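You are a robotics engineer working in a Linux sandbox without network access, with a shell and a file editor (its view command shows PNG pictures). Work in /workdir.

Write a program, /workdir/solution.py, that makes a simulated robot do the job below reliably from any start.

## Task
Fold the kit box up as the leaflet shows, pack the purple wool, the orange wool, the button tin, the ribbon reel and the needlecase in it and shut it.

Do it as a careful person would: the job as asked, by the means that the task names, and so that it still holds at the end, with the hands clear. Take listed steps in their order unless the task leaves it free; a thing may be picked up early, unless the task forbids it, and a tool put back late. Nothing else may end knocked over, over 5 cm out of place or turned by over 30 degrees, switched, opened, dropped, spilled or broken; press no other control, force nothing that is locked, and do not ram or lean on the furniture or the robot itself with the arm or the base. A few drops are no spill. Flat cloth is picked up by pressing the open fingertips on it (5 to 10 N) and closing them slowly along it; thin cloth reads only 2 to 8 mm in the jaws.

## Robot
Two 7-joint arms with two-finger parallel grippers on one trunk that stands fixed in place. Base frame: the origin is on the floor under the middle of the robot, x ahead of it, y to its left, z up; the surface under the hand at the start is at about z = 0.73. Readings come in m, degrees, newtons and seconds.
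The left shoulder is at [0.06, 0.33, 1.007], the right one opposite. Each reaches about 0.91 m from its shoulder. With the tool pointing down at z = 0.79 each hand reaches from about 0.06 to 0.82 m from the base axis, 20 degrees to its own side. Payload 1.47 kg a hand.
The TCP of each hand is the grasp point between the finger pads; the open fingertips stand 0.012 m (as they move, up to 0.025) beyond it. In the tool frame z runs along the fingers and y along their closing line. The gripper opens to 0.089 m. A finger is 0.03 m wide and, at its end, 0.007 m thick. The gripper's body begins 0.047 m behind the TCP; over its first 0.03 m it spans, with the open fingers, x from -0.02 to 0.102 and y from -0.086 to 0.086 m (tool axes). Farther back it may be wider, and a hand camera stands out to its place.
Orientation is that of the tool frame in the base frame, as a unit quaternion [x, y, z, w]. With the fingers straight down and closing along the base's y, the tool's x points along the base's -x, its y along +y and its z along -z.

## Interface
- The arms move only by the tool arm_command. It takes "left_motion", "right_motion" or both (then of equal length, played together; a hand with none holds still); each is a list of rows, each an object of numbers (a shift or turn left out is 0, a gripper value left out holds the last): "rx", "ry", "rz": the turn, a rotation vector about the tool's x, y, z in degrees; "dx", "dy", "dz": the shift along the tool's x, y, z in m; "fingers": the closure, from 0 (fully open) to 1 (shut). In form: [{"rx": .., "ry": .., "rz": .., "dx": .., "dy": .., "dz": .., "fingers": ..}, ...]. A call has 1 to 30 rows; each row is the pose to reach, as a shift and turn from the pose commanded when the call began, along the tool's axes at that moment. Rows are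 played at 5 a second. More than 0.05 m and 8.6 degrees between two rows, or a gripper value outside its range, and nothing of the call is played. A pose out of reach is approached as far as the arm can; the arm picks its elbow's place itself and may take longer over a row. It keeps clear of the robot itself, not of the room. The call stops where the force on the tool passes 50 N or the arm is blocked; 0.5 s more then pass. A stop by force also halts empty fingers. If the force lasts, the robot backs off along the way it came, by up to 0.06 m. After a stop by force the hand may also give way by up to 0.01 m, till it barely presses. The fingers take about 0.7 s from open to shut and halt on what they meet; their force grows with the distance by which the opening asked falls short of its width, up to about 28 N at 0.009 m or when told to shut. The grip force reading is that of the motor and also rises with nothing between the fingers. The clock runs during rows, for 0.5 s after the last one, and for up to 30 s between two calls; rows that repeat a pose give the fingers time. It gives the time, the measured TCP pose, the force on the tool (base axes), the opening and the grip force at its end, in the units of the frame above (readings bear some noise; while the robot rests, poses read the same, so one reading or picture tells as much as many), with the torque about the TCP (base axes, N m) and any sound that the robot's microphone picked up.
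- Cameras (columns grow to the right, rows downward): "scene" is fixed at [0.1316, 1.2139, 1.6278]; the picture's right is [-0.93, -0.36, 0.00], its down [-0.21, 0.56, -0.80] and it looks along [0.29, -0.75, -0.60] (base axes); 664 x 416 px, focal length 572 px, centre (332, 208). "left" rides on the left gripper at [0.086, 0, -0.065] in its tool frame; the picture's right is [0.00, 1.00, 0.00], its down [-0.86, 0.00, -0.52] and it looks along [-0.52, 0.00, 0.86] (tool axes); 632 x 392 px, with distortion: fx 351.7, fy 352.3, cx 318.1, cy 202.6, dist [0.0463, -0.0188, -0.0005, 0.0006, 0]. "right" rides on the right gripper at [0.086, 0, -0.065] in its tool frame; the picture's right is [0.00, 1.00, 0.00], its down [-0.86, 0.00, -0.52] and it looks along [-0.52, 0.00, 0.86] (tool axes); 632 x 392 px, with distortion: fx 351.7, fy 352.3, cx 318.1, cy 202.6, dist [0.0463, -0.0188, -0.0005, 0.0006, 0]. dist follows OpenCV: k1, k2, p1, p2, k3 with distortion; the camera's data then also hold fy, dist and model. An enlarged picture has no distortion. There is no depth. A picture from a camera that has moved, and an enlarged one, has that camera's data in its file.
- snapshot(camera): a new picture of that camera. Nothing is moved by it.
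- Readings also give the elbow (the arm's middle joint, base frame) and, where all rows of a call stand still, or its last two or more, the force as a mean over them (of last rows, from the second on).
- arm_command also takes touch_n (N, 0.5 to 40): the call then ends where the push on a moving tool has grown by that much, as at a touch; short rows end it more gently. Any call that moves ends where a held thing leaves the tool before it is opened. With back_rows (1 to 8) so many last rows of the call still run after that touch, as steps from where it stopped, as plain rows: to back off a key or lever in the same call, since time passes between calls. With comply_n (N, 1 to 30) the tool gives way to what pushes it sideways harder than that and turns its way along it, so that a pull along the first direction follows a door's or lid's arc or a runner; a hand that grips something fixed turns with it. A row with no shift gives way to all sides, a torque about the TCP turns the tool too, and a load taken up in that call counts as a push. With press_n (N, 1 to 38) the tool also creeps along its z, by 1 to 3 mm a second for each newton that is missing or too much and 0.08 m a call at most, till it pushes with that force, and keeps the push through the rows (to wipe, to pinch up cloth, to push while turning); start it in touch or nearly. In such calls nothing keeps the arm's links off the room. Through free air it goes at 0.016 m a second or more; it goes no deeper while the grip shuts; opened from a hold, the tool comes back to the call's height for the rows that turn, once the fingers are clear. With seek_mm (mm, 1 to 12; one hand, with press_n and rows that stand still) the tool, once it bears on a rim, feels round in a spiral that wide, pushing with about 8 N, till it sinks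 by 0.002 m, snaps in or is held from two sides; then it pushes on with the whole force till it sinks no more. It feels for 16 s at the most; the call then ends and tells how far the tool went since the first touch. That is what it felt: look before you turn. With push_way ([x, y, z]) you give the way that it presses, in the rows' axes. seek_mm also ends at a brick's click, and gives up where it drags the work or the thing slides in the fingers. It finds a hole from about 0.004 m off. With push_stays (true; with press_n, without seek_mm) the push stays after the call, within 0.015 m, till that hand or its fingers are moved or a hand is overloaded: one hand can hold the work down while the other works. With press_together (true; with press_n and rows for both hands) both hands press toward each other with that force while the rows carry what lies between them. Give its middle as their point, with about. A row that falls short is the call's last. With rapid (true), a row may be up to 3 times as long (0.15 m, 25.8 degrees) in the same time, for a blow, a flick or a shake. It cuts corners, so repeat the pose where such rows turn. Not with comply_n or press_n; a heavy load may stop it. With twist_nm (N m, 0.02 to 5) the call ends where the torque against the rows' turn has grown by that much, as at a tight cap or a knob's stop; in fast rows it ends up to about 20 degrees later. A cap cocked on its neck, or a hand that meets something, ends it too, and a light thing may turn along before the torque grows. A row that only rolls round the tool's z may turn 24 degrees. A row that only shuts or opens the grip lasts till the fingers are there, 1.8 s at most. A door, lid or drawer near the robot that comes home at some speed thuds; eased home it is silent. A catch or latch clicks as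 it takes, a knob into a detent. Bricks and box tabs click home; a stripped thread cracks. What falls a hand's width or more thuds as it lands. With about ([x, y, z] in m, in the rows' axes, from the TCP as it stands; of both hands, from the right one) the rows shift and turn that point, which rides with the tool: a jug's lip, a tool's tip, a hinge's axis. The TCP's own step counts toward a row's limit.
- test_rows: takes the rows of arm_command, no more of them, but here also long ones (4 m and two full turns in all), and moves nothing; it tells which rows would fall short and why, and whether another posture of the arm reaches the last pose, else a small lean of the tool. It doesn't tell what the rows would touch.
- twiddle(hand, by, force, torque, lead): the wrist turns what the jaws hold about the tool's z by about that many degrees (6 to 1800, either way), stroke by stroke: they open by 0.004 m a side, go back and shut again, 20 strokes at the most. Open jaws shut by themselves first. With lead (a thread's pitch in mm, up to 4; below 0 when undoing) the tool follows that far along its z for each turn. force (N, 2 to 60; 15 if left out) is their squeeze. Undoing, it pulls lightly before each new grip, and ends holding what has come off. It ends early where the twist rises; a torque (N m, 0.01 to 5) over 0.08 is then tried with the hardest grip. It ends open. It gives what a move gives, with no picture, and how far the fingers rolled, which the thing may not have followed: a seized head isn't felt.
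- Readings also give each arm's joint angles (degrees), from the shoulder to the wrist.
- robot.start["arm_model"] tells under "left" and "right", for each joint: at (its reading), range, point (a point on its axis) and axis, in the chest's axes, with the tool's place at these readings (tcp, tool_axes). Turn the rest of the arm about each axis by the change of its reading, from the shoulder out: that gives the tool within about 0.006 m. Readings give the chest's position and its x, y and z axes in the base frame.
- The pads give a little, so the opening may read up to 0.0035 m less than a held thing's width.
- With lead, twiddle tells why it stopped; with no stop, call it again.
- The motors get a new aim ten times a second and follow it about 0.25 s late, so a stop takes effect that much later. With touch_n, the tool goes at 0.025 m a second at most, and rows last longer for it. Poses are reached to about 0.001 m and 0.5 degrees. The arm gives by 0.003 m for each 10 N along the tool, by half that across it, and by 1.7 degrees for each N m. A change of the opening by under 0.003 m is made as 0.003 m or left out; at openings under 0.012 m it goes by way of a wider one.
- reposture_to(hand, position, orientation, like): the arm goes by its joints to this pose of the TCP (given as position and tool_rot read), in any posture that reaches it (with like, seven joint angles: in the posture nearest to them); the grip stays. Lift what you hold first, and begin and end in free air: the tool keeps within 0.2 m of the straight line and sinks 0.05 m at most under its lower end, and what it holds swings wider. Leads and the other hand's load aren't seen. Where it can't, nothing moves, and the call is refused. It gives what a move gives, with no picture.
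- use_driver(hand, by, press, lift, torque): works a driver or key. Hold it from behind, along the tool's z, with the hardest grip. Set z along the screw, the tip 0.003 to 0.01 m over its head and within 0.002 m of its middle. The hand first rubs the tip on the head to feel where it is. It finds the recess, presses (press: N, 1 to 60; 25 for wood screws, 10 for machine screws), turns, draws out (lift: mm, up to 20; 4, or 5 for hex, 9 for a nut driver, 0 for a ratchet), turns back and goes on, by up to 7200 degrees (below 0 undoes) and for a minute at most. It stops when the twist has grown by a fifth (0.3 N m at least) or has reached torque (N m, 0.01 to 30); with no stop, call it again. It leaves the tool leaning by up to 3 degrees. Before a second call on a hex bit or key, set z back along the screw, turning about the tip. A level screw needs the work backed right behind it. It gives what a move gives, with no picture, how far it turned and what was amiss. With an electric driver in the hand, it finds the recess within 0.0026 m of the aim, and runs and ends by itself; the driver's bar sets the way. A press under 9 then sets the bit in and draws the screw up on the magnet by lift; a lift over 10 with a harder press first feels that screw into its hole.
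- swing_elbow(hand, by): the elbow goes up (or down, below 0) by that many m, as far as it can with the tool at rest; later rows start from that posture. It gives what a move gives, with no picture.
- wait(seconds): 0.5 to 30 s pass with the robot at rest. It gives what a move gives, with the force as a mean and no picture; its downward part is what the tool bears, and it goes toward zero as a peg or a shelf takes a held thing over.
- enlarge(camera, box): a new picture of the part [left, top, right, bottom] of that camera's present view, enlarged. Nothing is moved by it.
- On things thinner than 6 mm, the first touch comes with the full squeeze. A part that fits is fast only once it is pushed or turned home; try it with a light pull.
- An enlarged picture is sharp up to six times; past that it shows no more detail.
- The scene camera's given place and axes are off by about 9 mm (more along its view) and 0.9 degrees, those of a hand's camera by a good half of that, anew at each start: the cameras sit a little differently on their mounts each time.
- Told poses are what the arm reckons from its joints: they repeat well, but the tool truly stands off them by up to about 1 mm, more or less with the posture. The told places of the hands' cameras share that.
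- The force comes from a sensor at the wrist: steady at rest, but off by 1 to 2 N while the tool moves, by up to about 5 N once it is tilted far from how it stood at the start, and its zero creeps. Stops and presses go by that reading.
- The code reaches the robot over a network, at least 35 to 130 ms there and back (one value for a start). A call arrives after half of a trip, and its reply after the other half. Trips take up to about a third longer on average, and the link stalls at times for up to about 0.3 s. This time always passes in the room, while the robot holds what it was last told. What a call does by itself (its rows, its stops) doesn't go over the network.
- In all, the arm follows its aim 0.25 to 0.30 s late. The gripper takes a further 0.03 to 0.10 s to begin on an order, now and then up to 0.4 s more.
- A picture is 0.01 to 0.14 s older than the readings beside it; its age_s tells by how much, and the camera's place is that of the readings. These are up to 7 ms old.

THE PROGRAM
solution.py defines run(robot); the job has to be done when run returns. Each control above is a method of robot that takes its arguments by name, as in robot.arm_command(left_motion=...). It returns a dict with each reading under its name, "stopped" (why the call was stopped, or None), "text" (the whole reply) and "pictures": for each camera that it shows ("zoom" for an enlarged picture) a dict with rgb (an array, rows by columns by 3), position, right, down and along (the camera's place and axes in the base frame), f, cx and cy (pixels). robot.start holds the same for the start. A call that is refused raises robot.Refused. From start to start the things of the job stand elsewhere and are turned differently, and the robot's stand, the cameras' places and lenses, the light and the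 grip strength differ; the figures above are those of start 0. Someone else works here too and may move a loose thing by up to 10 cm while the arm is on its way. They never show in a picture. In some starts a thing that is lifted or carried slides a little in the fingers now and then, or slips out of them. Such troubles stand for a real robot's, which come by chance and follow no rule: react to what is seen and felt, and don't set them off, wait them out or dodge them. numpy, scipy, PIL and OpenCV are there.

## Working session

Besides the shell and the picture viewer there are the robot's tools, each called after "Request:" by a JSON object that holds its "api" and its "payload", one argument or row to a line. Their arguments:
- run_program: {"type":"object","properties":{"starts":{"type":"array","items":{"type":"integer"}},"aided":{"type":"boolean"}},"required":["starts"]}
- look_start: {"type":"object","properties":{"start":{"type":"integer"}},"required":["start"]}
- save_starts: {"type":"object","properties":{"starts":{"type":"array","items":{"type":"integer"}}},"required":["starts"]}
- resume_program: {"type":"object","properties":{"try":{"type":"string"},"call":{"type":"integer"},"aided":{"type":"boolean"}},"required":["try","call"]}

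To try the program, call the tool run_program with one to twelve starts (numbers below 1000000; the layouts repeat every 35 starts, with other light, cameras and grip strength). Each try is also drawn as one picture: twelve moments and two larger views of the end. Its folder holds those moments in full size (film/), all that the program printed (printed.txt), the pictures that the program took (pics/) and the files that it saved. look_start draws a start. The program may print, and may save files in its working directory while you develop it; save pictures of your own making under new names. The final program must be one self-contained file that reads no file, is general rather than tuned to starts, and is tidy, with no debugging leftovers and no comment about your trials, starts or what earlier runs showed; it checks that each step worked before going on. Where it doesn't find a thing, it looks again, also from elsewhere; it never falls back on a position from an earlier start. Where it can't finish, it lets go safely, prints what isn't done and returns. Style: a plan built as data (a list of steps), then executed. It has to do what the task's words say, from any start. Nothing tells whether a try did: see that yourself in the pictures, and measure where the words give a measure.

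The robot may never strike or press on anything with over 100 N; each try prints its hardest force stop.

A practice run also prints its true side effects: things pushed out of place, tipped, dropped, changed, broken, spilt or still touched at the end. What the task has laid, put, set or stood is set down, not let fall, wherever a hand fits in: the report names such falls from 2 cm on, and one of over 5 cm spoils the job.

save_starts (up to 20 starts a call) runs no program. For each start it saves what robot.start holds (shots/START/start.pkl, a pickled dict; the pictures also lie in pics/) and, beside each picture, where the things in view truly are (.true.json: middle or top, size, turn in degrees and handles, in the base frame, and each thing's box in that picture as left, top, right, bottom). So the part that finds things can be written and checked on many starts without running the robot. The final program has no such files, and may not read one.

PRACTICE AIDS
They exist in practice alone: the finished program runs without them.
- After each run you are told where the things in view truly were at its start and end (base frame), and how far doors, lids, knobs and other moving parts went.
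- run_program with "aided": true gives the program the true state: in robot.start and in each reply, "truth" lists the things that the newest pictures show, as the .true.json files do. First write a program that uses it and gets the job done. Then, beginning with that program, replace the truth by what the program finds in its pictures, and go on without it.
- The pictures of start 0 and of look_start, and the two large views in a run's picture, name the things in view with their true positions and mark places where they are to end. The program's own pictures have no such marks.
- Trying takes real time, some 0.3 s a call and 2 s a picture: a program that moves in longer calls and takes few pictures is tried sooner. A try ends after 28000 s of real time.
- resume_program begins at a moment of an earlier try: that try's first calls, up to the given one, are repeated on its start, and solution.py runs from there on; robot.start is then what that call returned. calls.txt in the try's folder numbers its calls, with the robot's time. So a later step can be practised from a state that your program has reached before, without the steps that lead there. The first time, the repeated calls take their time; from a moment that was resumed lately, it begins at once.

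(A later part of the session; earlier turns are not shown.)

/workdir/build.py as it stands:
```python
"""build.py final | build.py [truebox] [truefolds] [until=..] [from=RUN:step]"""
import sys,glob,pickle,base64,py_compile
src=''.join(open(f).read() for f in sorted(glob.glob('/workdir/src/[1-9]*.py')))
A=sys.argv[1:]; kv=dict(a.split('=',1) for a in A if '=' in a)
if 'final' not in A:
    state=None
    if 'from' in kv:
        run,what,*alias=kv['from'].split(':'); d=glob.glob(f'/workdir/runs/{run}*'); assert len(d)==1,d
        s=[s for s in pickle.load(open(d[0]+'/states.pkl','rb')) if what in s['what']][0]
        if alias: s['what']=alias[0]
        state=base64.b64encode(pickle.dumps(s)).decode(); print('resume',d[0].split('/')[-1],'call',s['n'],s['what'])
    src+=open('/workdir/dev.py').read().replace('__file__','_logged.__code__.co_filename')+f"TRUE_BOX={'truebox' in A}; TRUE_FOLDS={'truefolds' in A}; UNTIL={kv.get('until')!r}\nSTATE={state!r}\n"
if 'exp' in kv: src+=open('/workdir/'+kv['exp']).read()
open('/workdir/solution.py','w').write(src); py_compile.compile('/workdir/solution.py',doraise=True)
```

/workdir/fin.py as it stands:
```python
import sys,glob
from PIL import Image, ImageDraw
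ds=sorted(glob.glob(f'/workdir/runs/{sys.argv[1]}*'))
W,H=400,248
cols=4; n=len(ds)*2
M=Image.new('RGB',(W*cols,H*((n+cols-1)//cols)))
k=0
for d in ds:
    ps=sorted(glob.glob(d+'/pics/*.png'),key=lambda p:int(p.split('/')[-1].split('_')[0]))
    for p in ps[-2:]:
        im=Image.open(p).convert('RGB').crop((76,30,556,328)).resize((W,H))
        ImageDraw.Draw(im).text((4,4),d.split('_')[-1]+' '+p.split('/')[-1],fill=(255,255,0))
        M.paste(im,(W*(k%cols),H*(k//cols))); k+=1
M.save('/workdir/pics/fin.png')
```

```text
truly, at the start (base frame, m): kit box middle [0.513, 0.261, 0.731], turned 50.0 degrees; purple wool middle [0.438, 0.002, 0.739], turned -33.0 degrees; kit box inside top [0.512, 0.262, 0.733], turned 50.0 degrees; orange wool middle [0.813, -0.089, 0.739], turned 34.0 degrees; button tin middle [0.432, -0.08, 0.739], turned 150.0 degrees; ribbon reel middle [0.651, -0.066, 0.738], turned -56.0 degrees; needlecase middle [0.543, -0.135, 0.738], turned 138.0 degrees; kit box back wall middle [0.436, 0.326, 0.731], turned to -0.0 degrees (shut 90.0, open 0.0); kit box left back ear middle [0.358, 0.234, 0.731], turned to 0.0 degrees (shut 90.0, open 0.0); kit box left side middle [0.435, 0.168, 0.731], turned to 0.0 degrees (shut 90.0, open 0.0); kit box lid middle [0.363, 0.388, 0.731], turned to 0.0 degrees (shut 90.0, open 0.0); kit box right back ear middle [0.515, 0.418, 0.731], turned to 0.0 degrees (shut 90.0, open 0.0); kit box right side middle [0.592, 0.353, 0.731], turned to 0.0 degrees (shut 90.0, open 0.0); kit box front wall middle [0.59, 0.195, 0.731], turned to -0.0 degrees (shut 90.0, open 0.0); kit box left lid wing middle [0.289, 0.306, 0.731], turned to 0.0 degrees (shut 90.0, open 0.0); kit box left front ear middle [0.513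, 0.102, 0.731], turned to -0.0 degrees (shut 90.0, open 0.0)
truly, at the end (base frame, m): kit box middle [0.472, 0.162, 0.731], turned -3.0 degrees; purple wool middle [0.42, 0.136, 0.742], turned -93.0 degrees; kit box inside top [0.472, 0.164, 0.733], turned -3.0 degrees; orange wool middle [0.477, 0.134, 0.742], turned -94.0 degrees; ribbon reel middle [0.43, 0.202, 0.741], turned -174.0 degrees; kit box left back ear middle [0.407, 0.24, 0.756], turned to 89.4 degrees (shut 90.0, open 0.0); kit box back wall middle [0.476, 0.24, 0.756], turned to 87.5 degrees (shut 90.0, open 0.0); kit box left lid wing middle [0.38, 0.172, 0.761], turned to 89.6 degrees (shut 90.0, open 0.0); kit box lid middle [0.472, 0.169, 0.779], turned to 93.5 degrees (shut 90.0, open 0.0); kit box right back ear middle [0.545, 0.231, 0.756], turned to 89.4 degrees (shut 90.0, open 0.0); kit box left side middle [0.375, 0.168, 0.756], turned to 90.0 degrees (shut 90.0, open 0.0); kit box wall top middle [0.467, 0.089, 0.781], turned to 89.6 degrees (shut 90.0, open 0.0); kit box front wall middle [0.467, 0.085, 0.756], turned to 89.4 degrees (shut 90.0, open 0.0); kit box left front ear middle [0.4, 0.093, 0.756], turned to 89.6 degrees (shut 90.0, open 0.0); kit box inner wall middle [0.467, 0.093, 0.756], turned to 89.5 degrees (shut 90.0, open 0.0); kit box lid flap middle [0.468, 0.097, 0.758], turned to 86.2 degrees (shut 90.0, open 0.0)
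truly, parts that move: kit box back wall turns from 90 (shut) to 0 (open) degrees: -0 at the start, -0 to 90.5 on the way, 87.5 at the end; kit box left back ear turns from 90 (shut) to 0 (open) degrees: 0 at the start, -78.9 to 151.9 on the way, 89.4 at the end; kit box left side turns from 90 (shut) to 0 (open) degrees: 0 at the start, 0 to 161.6 on the way, 90 at the end; kit box lid turns from 90 (shut) to 0 (open) degrees: 0 at the start, -2.6 to 93.5 on the way, 93.5 at the end; kit box right back ear turns from 90 (shut) to 0 (open) degrees: 0 at the start, -78.8 to 151.5 on the way, 89.4 at the end; kit box right side turns from 90 (shut) to 0 (open) degrees: 0 at the start, 0 to 161.4 on the way, 90 at the end; kit box front wall turns from 90 (shut) to 0 (open) degrees: -0 at the start, -0 to 90.6 on the way, 89.4 at the end; kit box left lid wing turns from 90 (shut) to 0 (open) degrees: 0 at the start, 0 to 172 on the way, 89.6 at the end
raise the left side: stopped in row 3 (left hand): the arm was blocked (arm near the other arm); the commanded pose is now the measured one
The box is folded, packed and shut.

start 24475: the program ran to its end; ended at 886 s after 476 calls; force stops 0; side effects: none; picture: runs/124_start24475/film.png
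truly, at the start (base frame, m): kit box middle [0.537, 0.155, 0.731], turned 118.0 degrees; purple wool middle [0.639, -0.044, 0.739], turned 102.0 degrees; kit box inside top [0.536, 0.154, 0.733], turned 118.0 degrees; orange wool middle [0.731, -0.183, 0.739], turned -156.0 degrees; button tin middle [0.517, -0.191, 0.739], turned -148.0 degrees; ribbon reel middle [0.718, -0.042, 0.738], turned -95.0 degrees; needlecase middle [0.874, -0.13, 0.738], turned 12.0 degrees; kit box front wall middle [0.626, 0.203, 0.731], turned to -0.0 degrees (shut 90.0, open 0.0); kit box wall top middle [0.651, 0.216, 0.731], turned to -0.0 degrees (shut 90.0, open 0.0); kit box back wall middle [0.448, 0.107, 0.731], turned to -0.0 degrees (shut 90.0, open 0.0); kit box left side middle [0.594, 0.048, 0.731], turned to 0.0 degrees (shut 90.0, open 0.0); kit box right side middle [0.48, 0.262, 0.731], turned to 0.0 degrees (shut 90.0, open 0.0); kit box inner wall middle [0.675, 0.229, 0.731], turned to -0.0 degrees (shut 90.0, open 0.0); kit box left front ear middle [0.684, 0.097, 0.731], turned to -0.0 degrees (shut 90.0, open 0.0); kit box right front ear middle [0.57, 0.31, 0.731], turned to -0.0 degrees (shut 90.0, open 0.0); kit box left back ear middle [0.505, 0.001, 0.731], turned to 0.0 degrees (shut 90.0, open 0.0)
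truly, at the end (base frame, m): kit box middle [0.472, 0.157, 0.731], turned -4.0 degrees; purple wool middle [0.42, 0.134, 0.742], turned 86.0 degrees; kit box inside top [0.472, 0.158, 0.733], turned -4.0 degrees; needlecase middle [0.525, 0.132, 0.741], turned -95.0 degrees; kit box left back ear middle [0.408, 0.235, 0.756], turned to 89.4 degrees (shut 90.0, open 0.0); kit box back wall middle [0.477, 0.234, 0.756], turned to 87.4 degrees (shut 90.0, open 0.0); kit box left lid wing middle [0.38, 0.168, 0.761], turned to 89.5 degrees (shut 90.0, open 0.0); kit box lid middle [0.472, 0.164, 0.78], turned to 92.8 degrees (shut 90.0, open 0.0); kit box left side middle [0.375, 0.164, 0.756], turned to 89.9 degrees (shut 90.0, open 0.0); kit box right back ear middle [0.546, 0.225, 0.756], turned to 89.4 degrees (shut 90.0, open 0.0); kit box wall top middle [0.466, 0.083, 0.781], turned to 88.7 degrees (shut 90.0, open 0.0); kit box front wall middle [0.466, 0.08, 0.756], turned to 89.4 degrees (shut 90.0, open 0.0); kit box left front ear middle [0.399, 0.089, 0.756], turned to 89.6 degrees (shut 90.0, open 0.0); kit box inner wall middle [0.466, 0.087, 0.757], turned to 90.5 degrees (shut 90.0, open 0.0); kit box lid flap middle [0.467, 0.092, 0.76], turned to 86.8 degrees (shut 90.0, open 0.0); kit box right front ear middle [0.533, 0.078, 0.756], turned to 89.6 degrees (shut 90.0, open 0.0)
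truly, parts that move: kit box front wall turns from 90 (shut) to 0 (open) degrees: -0 at the start, -0 to 90.6 on the way, 89.4 at the end; kit box wall top turns from 90 (shut) to 0 (open) degrees: -0 at the start, -0.1 to 98.7 on the way, 88.7 at the end; kit box back wall turns from 90 (shut) to 0 (open) degrees: -0 at the start, -0 to 90.5 on the way, 87.4 at the end; kit box left side turns from 90 (shut) to 0 (open) degrees: 0 at the start, 0 to 161.6 on the way, 89.9 at the end; kit box right side turns from 90 (shut) to 0 (open) degrees: 0 at the start, -0.1 to 161.4 on the way, 90.3 at the end; kit box inner wall turns from 90 (shut) to 0 (open) degrees: -0 at the start, -0 to 109 on the way, 90.5 at the end; kit box left front ear turns from 90 (shut) to 0 (open) degrees: -0 at the start, -78.9 to 152.6 on the way, 89.6 at the end; kit box right front ear turns from 90 (shut) to 0 (open) degrees: -0 at the start, -78.9 to 148.9 on the way, 89.6 at the end
The box is folded, packed and shut.

start 24826: the program ran to its end; ended at 870 s after 476 calls; force stops 0; side effects: none; picture: runs/124_start24826/film.png
truly, at the start (base frame, m): kit box middle [0.6, 0.234, 0.731], turned 82.0 degrees; purple wool middle [0.628, -0.18, 0.739], turned 108.0 degrees; kit box inside top [0.598, 0.235, 0.733], turned 82.0 degrees; orange wool middle [0.758, -0.016, 0.739], turned -151.0 degrees; button tin middle [0.618, -0.072, 0.739], turned 140.0 degrees; ribbon reel middle [0.754, -0.154, 0.738], turned -156.0 degrees; needlecase middle [0.458, -0.048, 0.738], turned 34.0 degrees; kit box back wall middle [0.499, 0.248, 0.731], turned to -0.0 degrees (shut 90.0, open 0.0); kit box lid middle [0.404, 0.261, 0.731], turned to 0.0 degrees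 (shut 90.0, open 0.0); kit box left lid wing middle [0.386, 0.152, 0.731], turned to 0.0 degrees (shut 90.0, open 0.0); kit box left back ear middle [0.483, 0.128, 0.731], turned to 0.0 degrees (shut 90.0, open 0.0); kit box right lid wing middle [0.416, 0.371, 0.731], turned to 0.0 degrees (shut 90.0, open 0.0); kit box right back ear middle [0.516, 0.368, 0.731], turned to 0.0 degrees (shut 90.0, open 0.0); kit box lid flap middle [0.314, 0.273, 0.731], turned to 0.0 degrees (shut 90.0, open 0.0); kit box left side middle [0.583, 0.114, 0.731], turned to 0.0 degrees (shut 90.0, open 0.0); kit box right side middle [0.616, 0.354, 0.731], turned to 0.0 degrees (shut 90.0, open 0.0)
truly, at the end (base frame, m): kit box middle [0.471, 0.163, 0.731], turned -4.0 degrees; kit box inside top [0.471, 0.164, 0.733], turned -4.0 degrees; orange wool middle [0.479, 0.137, 0.742], turned 86.0 degrees; button tin middle [0.499, 0.203, 0.742], turned 22.0 degrees; needlecase middle [0.527, 0.14, 0.741], turned -93.0 degrees; kit box left back ear middle [0.408, 0.241, 0.756], turned to 89.4 degrees (shut 90.0, open 0.0); kit box back wall middle [0.477, 0.24, 0.756], turned to 87.4 degrees (shut 90.0, open 0.0); kit box left lid wing middle [0.38, 0.173, 0.762], turned to 89.2 degrees (shut 90.0, open 0.0); kit box lid middle [0.472, 0.17, 0.78], turned to 92.8 degrees (shut 90.0, open 0.0); kit box left side middle [0.375, 0.169, 0.756], turned to 89.9 degrees (shut 90.0, open 0.0); kit box right back ear middle [0.545, 0.231, 0.756], turned to 89.4 degrees (shut 90.0, open 0.0); kit box wall top middle [0.466, 0.089, 0.781], turned to 89.6 degrees (shut 90.0, open 0.0); kit box front wall middle [0.466, 0.086, 0.756], turned to 89.4 degrees (shut 90.0, open 0.0); kit box left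 front ear middle [0.399, 0.094, 0.756], turned to 89.6 degrees (shut 90.0, open 0.0); kit box inner wall middle [0.467, 0.093, 0.756], turned to 89.6 degrees (shut 90.0, open 0.0); kit box lid flap middle [0.467, 0.098, 0.76], turned to 86.9 degrees (shut 90.0, open 0.0)
truly, parts that move: kit box back wall turns from 90 (shut) to 0 (open) degrees: -0 at the start, -0 to 90.5 on the way, 87.4 at the end; kit box lid turns from 90 (shut) to 0 (open) degrees: 0 at the start, -2.8 to 92.8 on the way, 92.8 at the end; kit box left lid wing turns from 90 (shut) to 0 (open) degrees: 0 at the start, 0 to 172 on the way, 89.2 at the end; kit box left back ear turns from 90 (shut) to 0 (open) degrees: 0 at the start, -78.8 to 152.6 on the way, 89.4 at the end; kit box right lid wing turns from 90 (shut) to 0 (open) degrees: 0 at the start, 0 to 172 on the way, 89.1 at the end; kit box right back ear turns from 90 (shut) to 0 (open) degrees: 0 at the start, -78.9 to 152.5 on the way, 89.4 at the end; kit box lid flap turns from 90 (shut) to 0 (open) degrees: 0 at the start, -0.9 to 115.5 on the way, 86.9 at the end; kit box left side turns from 90 (shut) to 0 (open) degrees: 0 at the start, 0 to 161.7 on the way, 89.9 at the end
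The box is folded, packed and shut.

start 25177: the program ran to its end; ended at 839 s after 449 calls; force stops 0; side effects: none; picture: runs/124_start25177/film.png
truly, at the start (base frame, m): kit box middle [0.512, 0.186, 0.731], turned -18.0 degrees; purple wool middle [0.44, -0.111, 0.739], turned 158.0 degrees; kit box inside top [0.512, 0.188, 0.733], turned -18.0 degrees; orange wool middle [0.705, 0.017, 0.739], turned -129.0 degrees; button tin middle [0.851, -0.05, 0.739], turned -49.0 degrees; ribbon reel middle [0.74, -0.098, 0.738], turned -21.0 degrees; needlecase middle [0.667, -0.195, 0.738], turned -68.0 degrees; kit box left side middle [0.396, 0.224, 0.731], turned to 0.0 degrees (shut 90.0, open 0.0); kit box left front ear middle [0.365, 0.126, 0.731], turned to -0.0 degrees (shut 90.0, open 0.0); kit box left back ear middle [0.428, 0.319, 0.731], turned to 0.0 degrees (shut 90.0, open 0.0); kit box inner wall middle [0.464, 0.037, 0.731], turned to -0.0 degrees (shut 90.0, open 0.0); kit box front wall middle [0.481, 0.09, 0.731], turned to -0.0 degrees (shut 90.0, open 0.0); kit box back wall middle [0.543, 0.283, 0.731], turned to -0.0 degrees (shut 90.0, open 0.0); kit box right front ear middle [0.595, 0.052, 0.731], turned to -0.0 degrees (shut 90.0, open 0.0); kit box wall top middle [0.472, 0.063, 0.731], turned to -0.0 degrees (shut 90.0, open 0.0); kit box left lid wing middle [0.468, 0.411, 0.731], turned to 0.0 degrees (shut 90.0, open 0.0)
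truly, at the end (base frame, m): kit box middle [0.479, 0.172, 0.731], turned -7.0 degrees; kit box inside top [0.479, 0.174, 0.733], turned -7.0 degrees; button tin middle [0.508, 0.209, 0.742], turned -164.0 degrees; kit box left back ear middle [0.419, 0.253, 0.756], turned to 89.4 degrees (shut 90.0, open 0.0); kit box back wall middle [0.488, 0.249, 0.756], turned to 87.3 degrees (shut 90.0, open 0.0); kit box left lid wing middle [0.387, 0.186, 0.763], turned to 89.2 degrees (shut 90.0, open 0.0); kit box lid middle [0.48, 0.179, 0.782], turned to 91.5 degrees (shut 90.0, open 0.0); kit box left side middle [0.383, 0.183, 0.756], turned to 89.9 degrees (shut 90.0, open 0.0); kit box right back ear middle [0.556, 0.237, 0.756], turned to 89.4 degrees (shut 90.0, open 0.0); kit box wall top middle [0.47, 0.099, 0.781], turned to 89.2 degrees (shut 90.0, open 0.0); kit box front wall middle [0.47, 0.095, 0.756], turned to 89.4 degrees (shut 90.0, open 0.0); kit box lid flap middle [0.471, 0.107, 0.763], turned to 88.0 degrees (shut 90.0, open 0.0); kit box inner wall middle [0.471, 0.103, 0.757], turned to 90.0 degrees (shut 90.0, open 0.0); kit box left front ear middle [0.403, 0.107, 0.756], turned to 89.6 degrees (shut 90.0, open 0.0); kit box right lid wing middle [0.571, 0.165, 0.763], turned to 89.4 degrees (shut 90.0, open 0.0); kit box right front ear middle [0.537, 0.091, 0.756], turned to 89.6 degrees (shut 90.0, open 0.0)
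truly, parts that move: kit box left side turns from 90 (shut) to 0 (open) degrees: 0 at the start, 0 to 161.6 on the way, 89.9 at the end; kit box left front ear turns from 90 (shut) to 0 (open) degrees: -0 at the start, -78.9 to 150.9 on the way, 89.6 at the end; kit box left back ear turns from 90 (shut) to 0 (open) degrees: 0 at the start, -78.9 to 150.6 on the way, 89.4 at the end; kit box inner wall turns from 90 (shut) to 0 (open) degrees: -0 at the start, -0 to 109.6 on the way, 90 at the end; kit box front wall turns from 90 (shut) to 0 (open) degrees: -0 at the start, -0 to 90.6 on the way, 89.4 at the end; kit box back wall turns from 90 (shut) to 0 (open) degrees: -0 at the start, -0 to 90.5 on the way, 87.3 at the end; kit box right front ear turns from 90 (shut) to 0 (open) degrees: -0 at the start, -78.9 to 154.6 on the way, 89.6 at the end; kit box wall top turns from 90 (shut) to 0 (open) degrees: -0 at the start, -0.1 to 98.4 on the way, 89.2 at the end
The box is folded, packed and shut.

start 25528: the program ran to its end; ended at 892 s after 499 calls; force stops 0; side effects: none; picture: runs/124_start25528/film.png
truly, at the start (base frame, m): kit box middle [0.515, 0.256, 0.731], turned 13.0 degrees; purple wool middle [0.447, -0.051, 0.739], turned -153.0 degrees; kit box inside top [0.515, 0.257, 0.733], turned 13.0 degrees; orange wool middle [0.614, -0.123, 0.739], turned 27.0 degrees; button tin middle [0.731, -0.118, 0.739], turned 16.0 degrees; ribbon reel middle [0.564, 0.01, 0.738], turned 131.0 degrees; needlecase middle [0.811, -0.028, 0.738], turned -158.0 degrees; kit box left side middle [0.397, 0.229, 0.731], turned to 0.0 degrees (shut 90.0, open 0.0); kit box left front ear middle [0.42, 0.129, 0.731], turned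 to -0.0 degrees (shut 90.0, open 0.0); kit box front wall middle [0.537, 0.157, 0.731], turned to -0.0 degrees (shut 90.0, open 0.0); kit box wall top middle [0.543, 0.13, 0.731], turned to -0.0 degrees (shut 90.0, open 0.0); kit box inner wall middle [0.549, 0.103, 0.731], turned to -0.0 degrees (shut 90.0, open 0.0); kit box left back ear middle [0.376, 0.328, 0.731], turned to 0.0 degrees (shut 90.0, open 0.0); kit box back wall middle [0.494, 0.355, 0.731], turned to -0.0 degrees (shut 90.0, open 0.0); kit box right side middle [0.634, 0.282, 0.731], turned to 0.0 degrees (shut 90.0, open 0.0); kit box right front ear middle [0.656, 0.182, 0.731], turned to -0.0 degrees (shut 90.0, open 0.0)
truly, at the end (base frame, m): kit box middle [0.478, 0.164, 0.731], turned -1.0 degrees; kit box inside top [0.478, 0.165, 0.733], turned -1.0 degrees; orange wool middle [0.489, 0.135, 0.742], turned -91.0 degrees; ribbon reel middle [0.439, 0.204, 0.741], turned 8.0 degrees; needlecase middle [0.535, 0.142, 0.741], turned 89.0 degrees; kit box left back ear middle [0.411, 0.239, 0.756], turned to 89.4 degrees (shut 90.0, open 0.0); kit box back wall middle [0.48, 0.241, 0.756], turned to 87.5 degrees (shut 90.0, open 0.0); kit box left lid wing middle [0.386, 0.17, 0.761], turned to 89.0 degrees (shut 90.0, open 0.0); kit box lid middle [0.479, 0.171, 0.779], turned to 93.4 degrees (shut 90.0, open 0.0); kit box right back ear middle [0.549, 0.236, 0.756], turned to 89.4 degrees (shut 90.0, open 0.0); kit box left side middle [0.382, 0.166, 0.756], turned to 89.9 degrees (shut 90.0, open 0.0); kit box wall top middle [0.477, 0.09, 0.781], turned to 89.0 degrees (shut 90.0, open 0.0); kit box left front ear middle [0.41, 0.092, 0.756], turned to 89.6 degrees (shut 90.0, open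 0.0); kit box front wall middle [0.477, 0.087, 0.756], turned to 89.4 degrees (shut 90.0, open 0.0); kit box inner wall middle [0.477, 0.094, 0.757], turned to 90.2 degrees (shut 90.0, open 0.0); kit box lid flap middle [0.477, 0.098, 0.758], turned to 86.3 degrees (shut 90.0, open 0.0)
truly, parts that move: kit box left side turns from 90 (shut) to 0 (open) degrees: 0 at the start, 0 to 161.6 on the way, 89.9 at the end; kit box left front ear turns from 90 (shut) to 0 (open) degrees: -0 at the start, -78.9 to 150.9 on the way, 89.6 at the end; kit box front wall turns from 90 (shut) to 0 (open) degrees: -0 at the start, -0 to 90.6 on the way, 89.4 at the end; kit box wall top turns from 90 (shut) to 0 (open) degrees: -0 at the start, -0 to 98.7 on the way, 89 at the end; kit box inner wall turns from 90 (shut) to 0 (open) degrees: -0 at the start, -0 to 109 on the way, 90.2 at the end; kit box left back ear turns from 90 (shut) to 0 (open) degrees: 0 at the start, -78.9 to 151.9 on the way, 89.4 at the end; kit box back wall turns from 90 (shut) to 0 (open) degrees: -0 at the start, -0 to 90.5 on the way, 87.5 at the end; kit box right side turns from 90 (shut) to 0 (open) degrees: 0 at the start, 0 to 161.4 on the way, 89.9 at the end
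pack the needlecase: the needlecase is not in the grip
The box is folded, packed and shut.

start 25879: the program ran to its end; ended at 920 s after 493 calls; force stops 0; side effects: none; picture: runs/124_start25879/film.png
truly, at the start (base frame, m): kit box middle [0.566, 0.161, 0.731], turned -26.0 degrees; purple wool middle [0.462, -0.076, 0.739], turned 3.0 degrees; kit box inside top [0.566, 0.162, 0.733], turned -26.0 degrees; orange wool middle [0.616, -0.23, 0.739], turned 149.0 degrees; button tin middle [0.543, -0.128, 0.739], turned 64.0 degrees; ribbon reel middle [0.752, -0.09, 0.738], turned 126.0 degrees; needlecase middle [0.836, -0.148, 0.738], turned -101.0 degrees; kit box back wall middle [0.611, 0.251, 0.731], turned to -0.0 degrees (shut 90.0, open 0.0); kit box left side middle [0.457, 0.215, 0.731], turned to 0.0 degrees (shut 90.0, open 0.0); kit box left back ear middle [0.502, 0.305, 0.731], turned to 0.0 degrees (shut 90.0, open 0.0); kit box right side middle [0.674, 0.107, 0.731], turned to 0.0 degrees (shut 90.0, open 0.0); kit box right back ear middle [0.719, 0.197, 0.731], turned to 0.0 degrees (shut 90.0, open 0.0); kit box lid middle [0.654, 0.337, 0.731], turned to 0.0 degrees (shut 90.0, open 0.0); kit box front wall middle [0.52, 0.07, 0.731], turned to -0.0 degrees (shut 90.0, open 0.0); kit box wall top middle [0.508, 0.045, 0.731], turned to -0.0 degrees (shut 90.0, open 0.0); kit box left lid wing middle [0.556, 0.389, 0.731], turned to 0.0 degrees (shut 90.0, open 0.0)
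truly, at the end (base frame, m): kit box middle [0.476, 0.167, 0.731], turned -6.0 degrees; kit box inside top [0.476, 0.169, 0.733], turned -6.0 degrees; needlecase middle [0.53, 0.142, 0.741], turned 84.0 degrees; kit box left back ear middle [0.415, 0.247, 0.756], turned to 89.4 degrees (shut 90.0, open 0.0); kit box back wall middle [0.484, 0.244, 0.756], turned to 87.4 degrees (shut 90.0, open 0.0); kit box left lid wing middle [0.385, 0.181, 0.762], turned to 89.7 degrees (shut 90.0, open 0.0); kit box lid middle [0.477, 0.174, 0.78], turned to 92.7 degrees (shut 90.0, open 0.0); kit box left side middle [0.38, 0.177, 0.756], turned to 90.0 degrees (shut 90.0, open 0.0); kit box right back ear middle [0.553, 0.233, 0.756], turned to 89.4 degrees (shut 90.0, open 0.0); kit box wall top middle [0.468, 0.094, 0.781], turned to 89.4 degrees (shut 90.0, open 0.0); kit box front wall middle [0.468, 0.091, 0.756], turned to 89.4 degrees (shut 90.0, open 0.0); kit box inner wall middle [0.469, 0.098, 0.756], turned to 89.8 degrees (shut 90.0, open 0.0); kit box left front ear middle [0.402, 0.101, 0.756], turned to 89.6 degrees (shut 90.0, open 0.0); kit box lid flap middle [0.469, 0.102, 0.76], turned to 86.9 degrees (shut 90.0, open 0.0); kit box right front ear middle [0.535, 0.087, 0.756], turned to 89.6 degrees (shut 90.0, open 0.0); kit box right lid wing middle [0.568, 0.161, 0.762], turned to 89.7 degrees (shut 90.0, open 0.0)
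truly, parts that move: kit box back wall turns from 90 (shut) to 0 (open) degrees: -0 at the start, -0.1 to 90.5 on the way, 87.4 at the end; kit box left side turns from 90 (shut) to 0 (open) degrees: 0 at the start, -0.1 to 161.6 on the way, 90 at the end; kit box left back ear turns from 90 (shut) to 0 (open) degrees: 0 at the start, -78.9 to 152.4 on the way, 89.4 at the end; kit box right side turns from 90 (shut) to 0 (open) degrees: 0 at the start, 0 to 161.5 on the way, 89.9 at the end; kit box right back ear turns from 90 (shut) to 0 (open) degrees: 0 at the start, -78.9 to 149.9 on the way, 89.4 at the end; kit box lid turns from 90 (shut) to 0 (open) degrees: 0 at the start, -2.1 to 92.7 on the way, 92.7 at the end; kit box front wall turns from 90 (shut) to 0 (open) degrees: -0 at the start, -0 to 90.6 on the way, 89.4 at the end; kit box wall top turns from 90 (shut) to 0 (open) degrees: -0 at the start, -0 to 98.3 on the way, 89.4 at the end
fold the left wing: the crease stands at -6 degrees
The box is folded, packed and shut.
```

```bash
cd /workdir && python3 fin.py 124; python3 build.py "until=turn in the right front"; cat gap.py | head -50
```

```text
import pickle,sys,glob,numpy as np
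from scipy.spatial.transform import Rotation as Rot
from scipy.spatial import cKDTree
from functools import lru_cache
import mock as M
def frustum(a,b,z0,z1,d=4):
    out=[]
    for s in np.linspace(0,1,int(abs(z1-z0)/d)+2):
        x0,x1,y0,y1=np.array(a)*(1-s)+np.array(b)*s; z=z0+(z1-z0)*s
        X=np.linspace(x0,x1,int(abs(x1-x0)/d)+2); Y=np.linspace(y0,y1,int(abs(y1-y0)/d)+2)
        out+=[(x,y,z) for x in X for y in Y if s in(0,1) or x in(X[0],X[-1]) or y in(Y[0],Y[-1])]
    return np.array(out)
BODY={'body':frustum((-22,22,-51,51),(-35,35,-46,46),-46,-152),'block':frustum((-56,-32,-17,17),(-56,-32,-17,17),-83,-119),
 'cam':frustum((78,108,-14,14),(78,108,-14,14),-66,-100),'stem':frustum((80,88,-5,5),(35,43,-5,5),-92,-126),
 'neck':np.array([(38*np.cos(a),38*np.sin(a),z) for a in np.linspace(0,6.28,50) for z in range(-152,-290,-5)])}
@lru_cache(None)
def shape(w):
    t=M.tipz(w/1000)*1000; k=52+34*w/85; P=dict(BODY)
    P['finger']=np.vstack([frustum((-15,15,s*w/2,s*(w/2+7)),(-15,15,s*w/2,s*(w/2+14)),t,t-45) for s in(1,-1)])
    P['link']=np.vstack([frustum((-14,14,s*(w/2),s*(w/2+14)),(-7,7,s*(k-14),s*k),t-45,-38-25*w/85) for s in(1,-1)])
    pts=np.vstack(list(P.values())); return pts,np.repeat(list(P),[len(v) for v in P.values()]),cKDTree(pts)
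def gap(l,r):
    a,na,_=shape(round(l[2]/5)*5); b,nb,T=shape(round(r[2]/5)*5)
    x=Rot.from_quat(r[1]).inv().apply(Rot.from_quat(l[1]).apply(a)+l[0]-r[0]); d,i=T.query(x,distance_upper_bound=60); k=d.argmin()
    return (d[k],na[k],nb[i[k]]) if np.isfinite(d[k]) else (60,'','')
def links(h,q):
    t,R,P,A=M.Arm(h).fk(np.radians(q)); z=R[:,2]
    segs=((t-0.25*z,P[5],45),(P[5],P[3],50),(P[3],P[0],60))
    return np.vstack([np.linspace(u,v,12)*1000 for u,v,r in segs]),np.repeat([r for u,v,r in segs],12)
if __name__=='__main__':
  lim=float(sys.argv[2]) if len(sys.argv)>2 else 25
  for d in sorted(glob.glob(f'runs/{sys.argv[1]}*')):
    best={}
    for c in pickle.load(open(d+'/paths.pkl','rb')):
        rows=[c['after']]+([] if c['touch'] else [{**c['before'],**{h:v[i] for h,v in c['paths'].items()}} for i in range(min(map(len,c['paths'].values())))])
        g=min([gap(r['left'],r['right']) for r in rows if np.linalg.norm(r['left'][0]-r['right'][0])<400] or [(60,'','')])
        L={h:links(h,c['q'][h]) for h in('left','right')}; H={h:Rot.from_quat(c['after'][h][1]).apply(shape(40)[0][::5])+c['after'][h][0] for h in L}
        a=[((np.linalg.norm(L['left'][0][:,None]-L['right'][0],axis=2)-L['left'][1][:,None]-L['right'][1]).min(),'arm','arm')]
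        a+=[((np.linalg.norm(H[h][:,None]-L[o][0],axis=2)-L[o][1]).min(),h+' hand','arm') for h,o in(('left','right'),('right','left'))]
        for x,kind in((g,0),(min(a),1)):
            k=(c['step'],c['who'][0] if c['who'][0] not in('press','travel') else '<'.join(c['who'][:2]),kind)
            if x[0]<best.get(k,(lim,))[0]: best[k]=(*x,c['n'])
    print(d)
    for k,v in best.items(): print('  %-34s %-22s %4.0f %s/%s #%d'%(*k[:2],*v))
```

View /workdir/pics/fin.png

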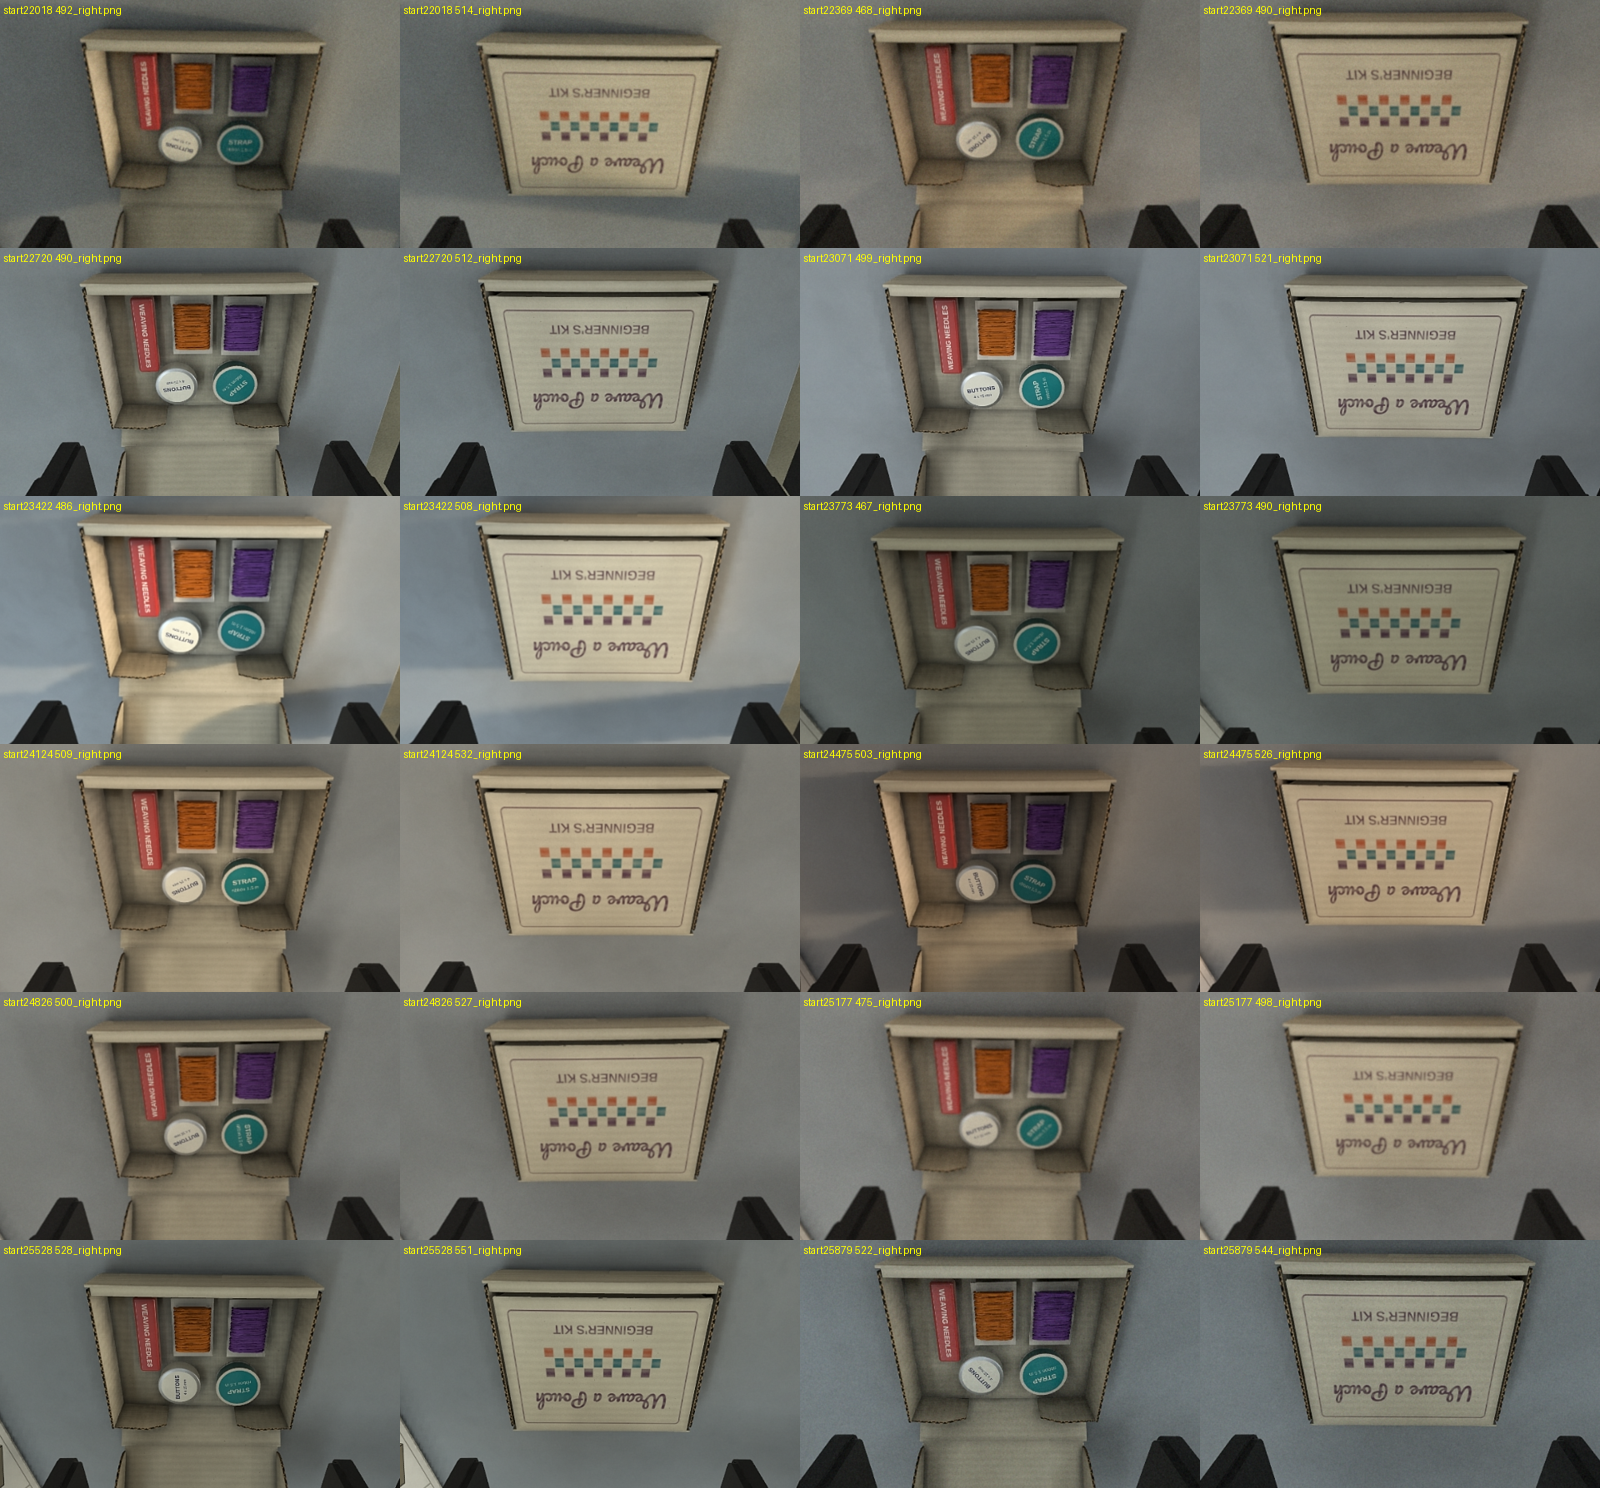

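```bash
cd /workdir && ls && wc -l src/* && cat build.py && ls runs | tail -15
```

```text
__pycache__
build.py
cover.py
dev.py
e.py
e1.py
e2.py
e3.py
ed.py
fin.py
gap.py
geo.py
last.sh
lay.py
lf.sh
lg.sh
lib0.py
lib1.py
lib2.py
lk.sh
mk.sh
mock.py
mock2.py
mont.py
nf.py
off.py
pics
rect.py
rf.sh
runs
scan.py
scr.py
sh_t.py
shots
solution.py
src
src_060
src_067
src_070
src_081
src_089
src_110
src_120
start0
t1.py
t2.py
t3.py
t4.py
tr.sh
vt.py
vt2.py
vt3.py
vt4.pkl
vt4.py
vt4r.py
vt5.pkl
vt5.py
vt6.py
x.py
x2.py
x2l.sh
x3.py
x_lock.py
xl.sh
xs.sh
  137 src/1_model.py
  218 src/2_vision.py
  171 src/3_arms.py
  426 src/4_job.py
  397 src/5_fold.py
 1349 total
"""build.py final | build.py [truebox] [truefolds] [until=..] [from=RUN:step]"""
import sys,glob,pickle,base64,py_compile
src=''.join(open(f).read() for f in sorted(glob.glob('/workdir/src/[1-9]*.py')))
A=sys.argv[1:]; kv=dict(a.split('=',1) for a in A if '=' in a)
if 'final' not in A:
    state=None
    if 'from' in kv:
        run,what,*alias=kv['from'].split(':'); d=glob.glob(f'/workdir/runs/{run}*'); assert len(d)==1,d
        s=[s for s in pickle.load(open(d[0]+'/states.pkl','rb')) if what in s['what']][0]
        if alias: s['what']=alias[0]
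        state=base64.b64encode(pickle.dumps(s)).decode(); print('resume',d[0].split('/')[-1],'call',s['n'],s['what'])
    src+=open('/workdir/dev.py').read().replace('__file__','_logged.__code__.co_filename')+f"TRUE_BOX={'truebox' in A}; TRUE_FOLDS={'truefolds' in A}; UNTIL={kv.get('until')!r}\nSTATE={state!r}\n"
if 'exp' in kv: src+=open('/workdir/'+kv['exp']).read()
open('/workdir/solution.py','w').write(src); py_compile.compile('/workdir/solution.py',doraise=True)
121_start21001
122_start17872
123_start17872
124_start22018
124_start22369
124_start22720
124_start23071
124_start23422
124_start23773
124_start24124
124_start24475
124_start24826
124_start25177
124_start25528
124_start25879
```

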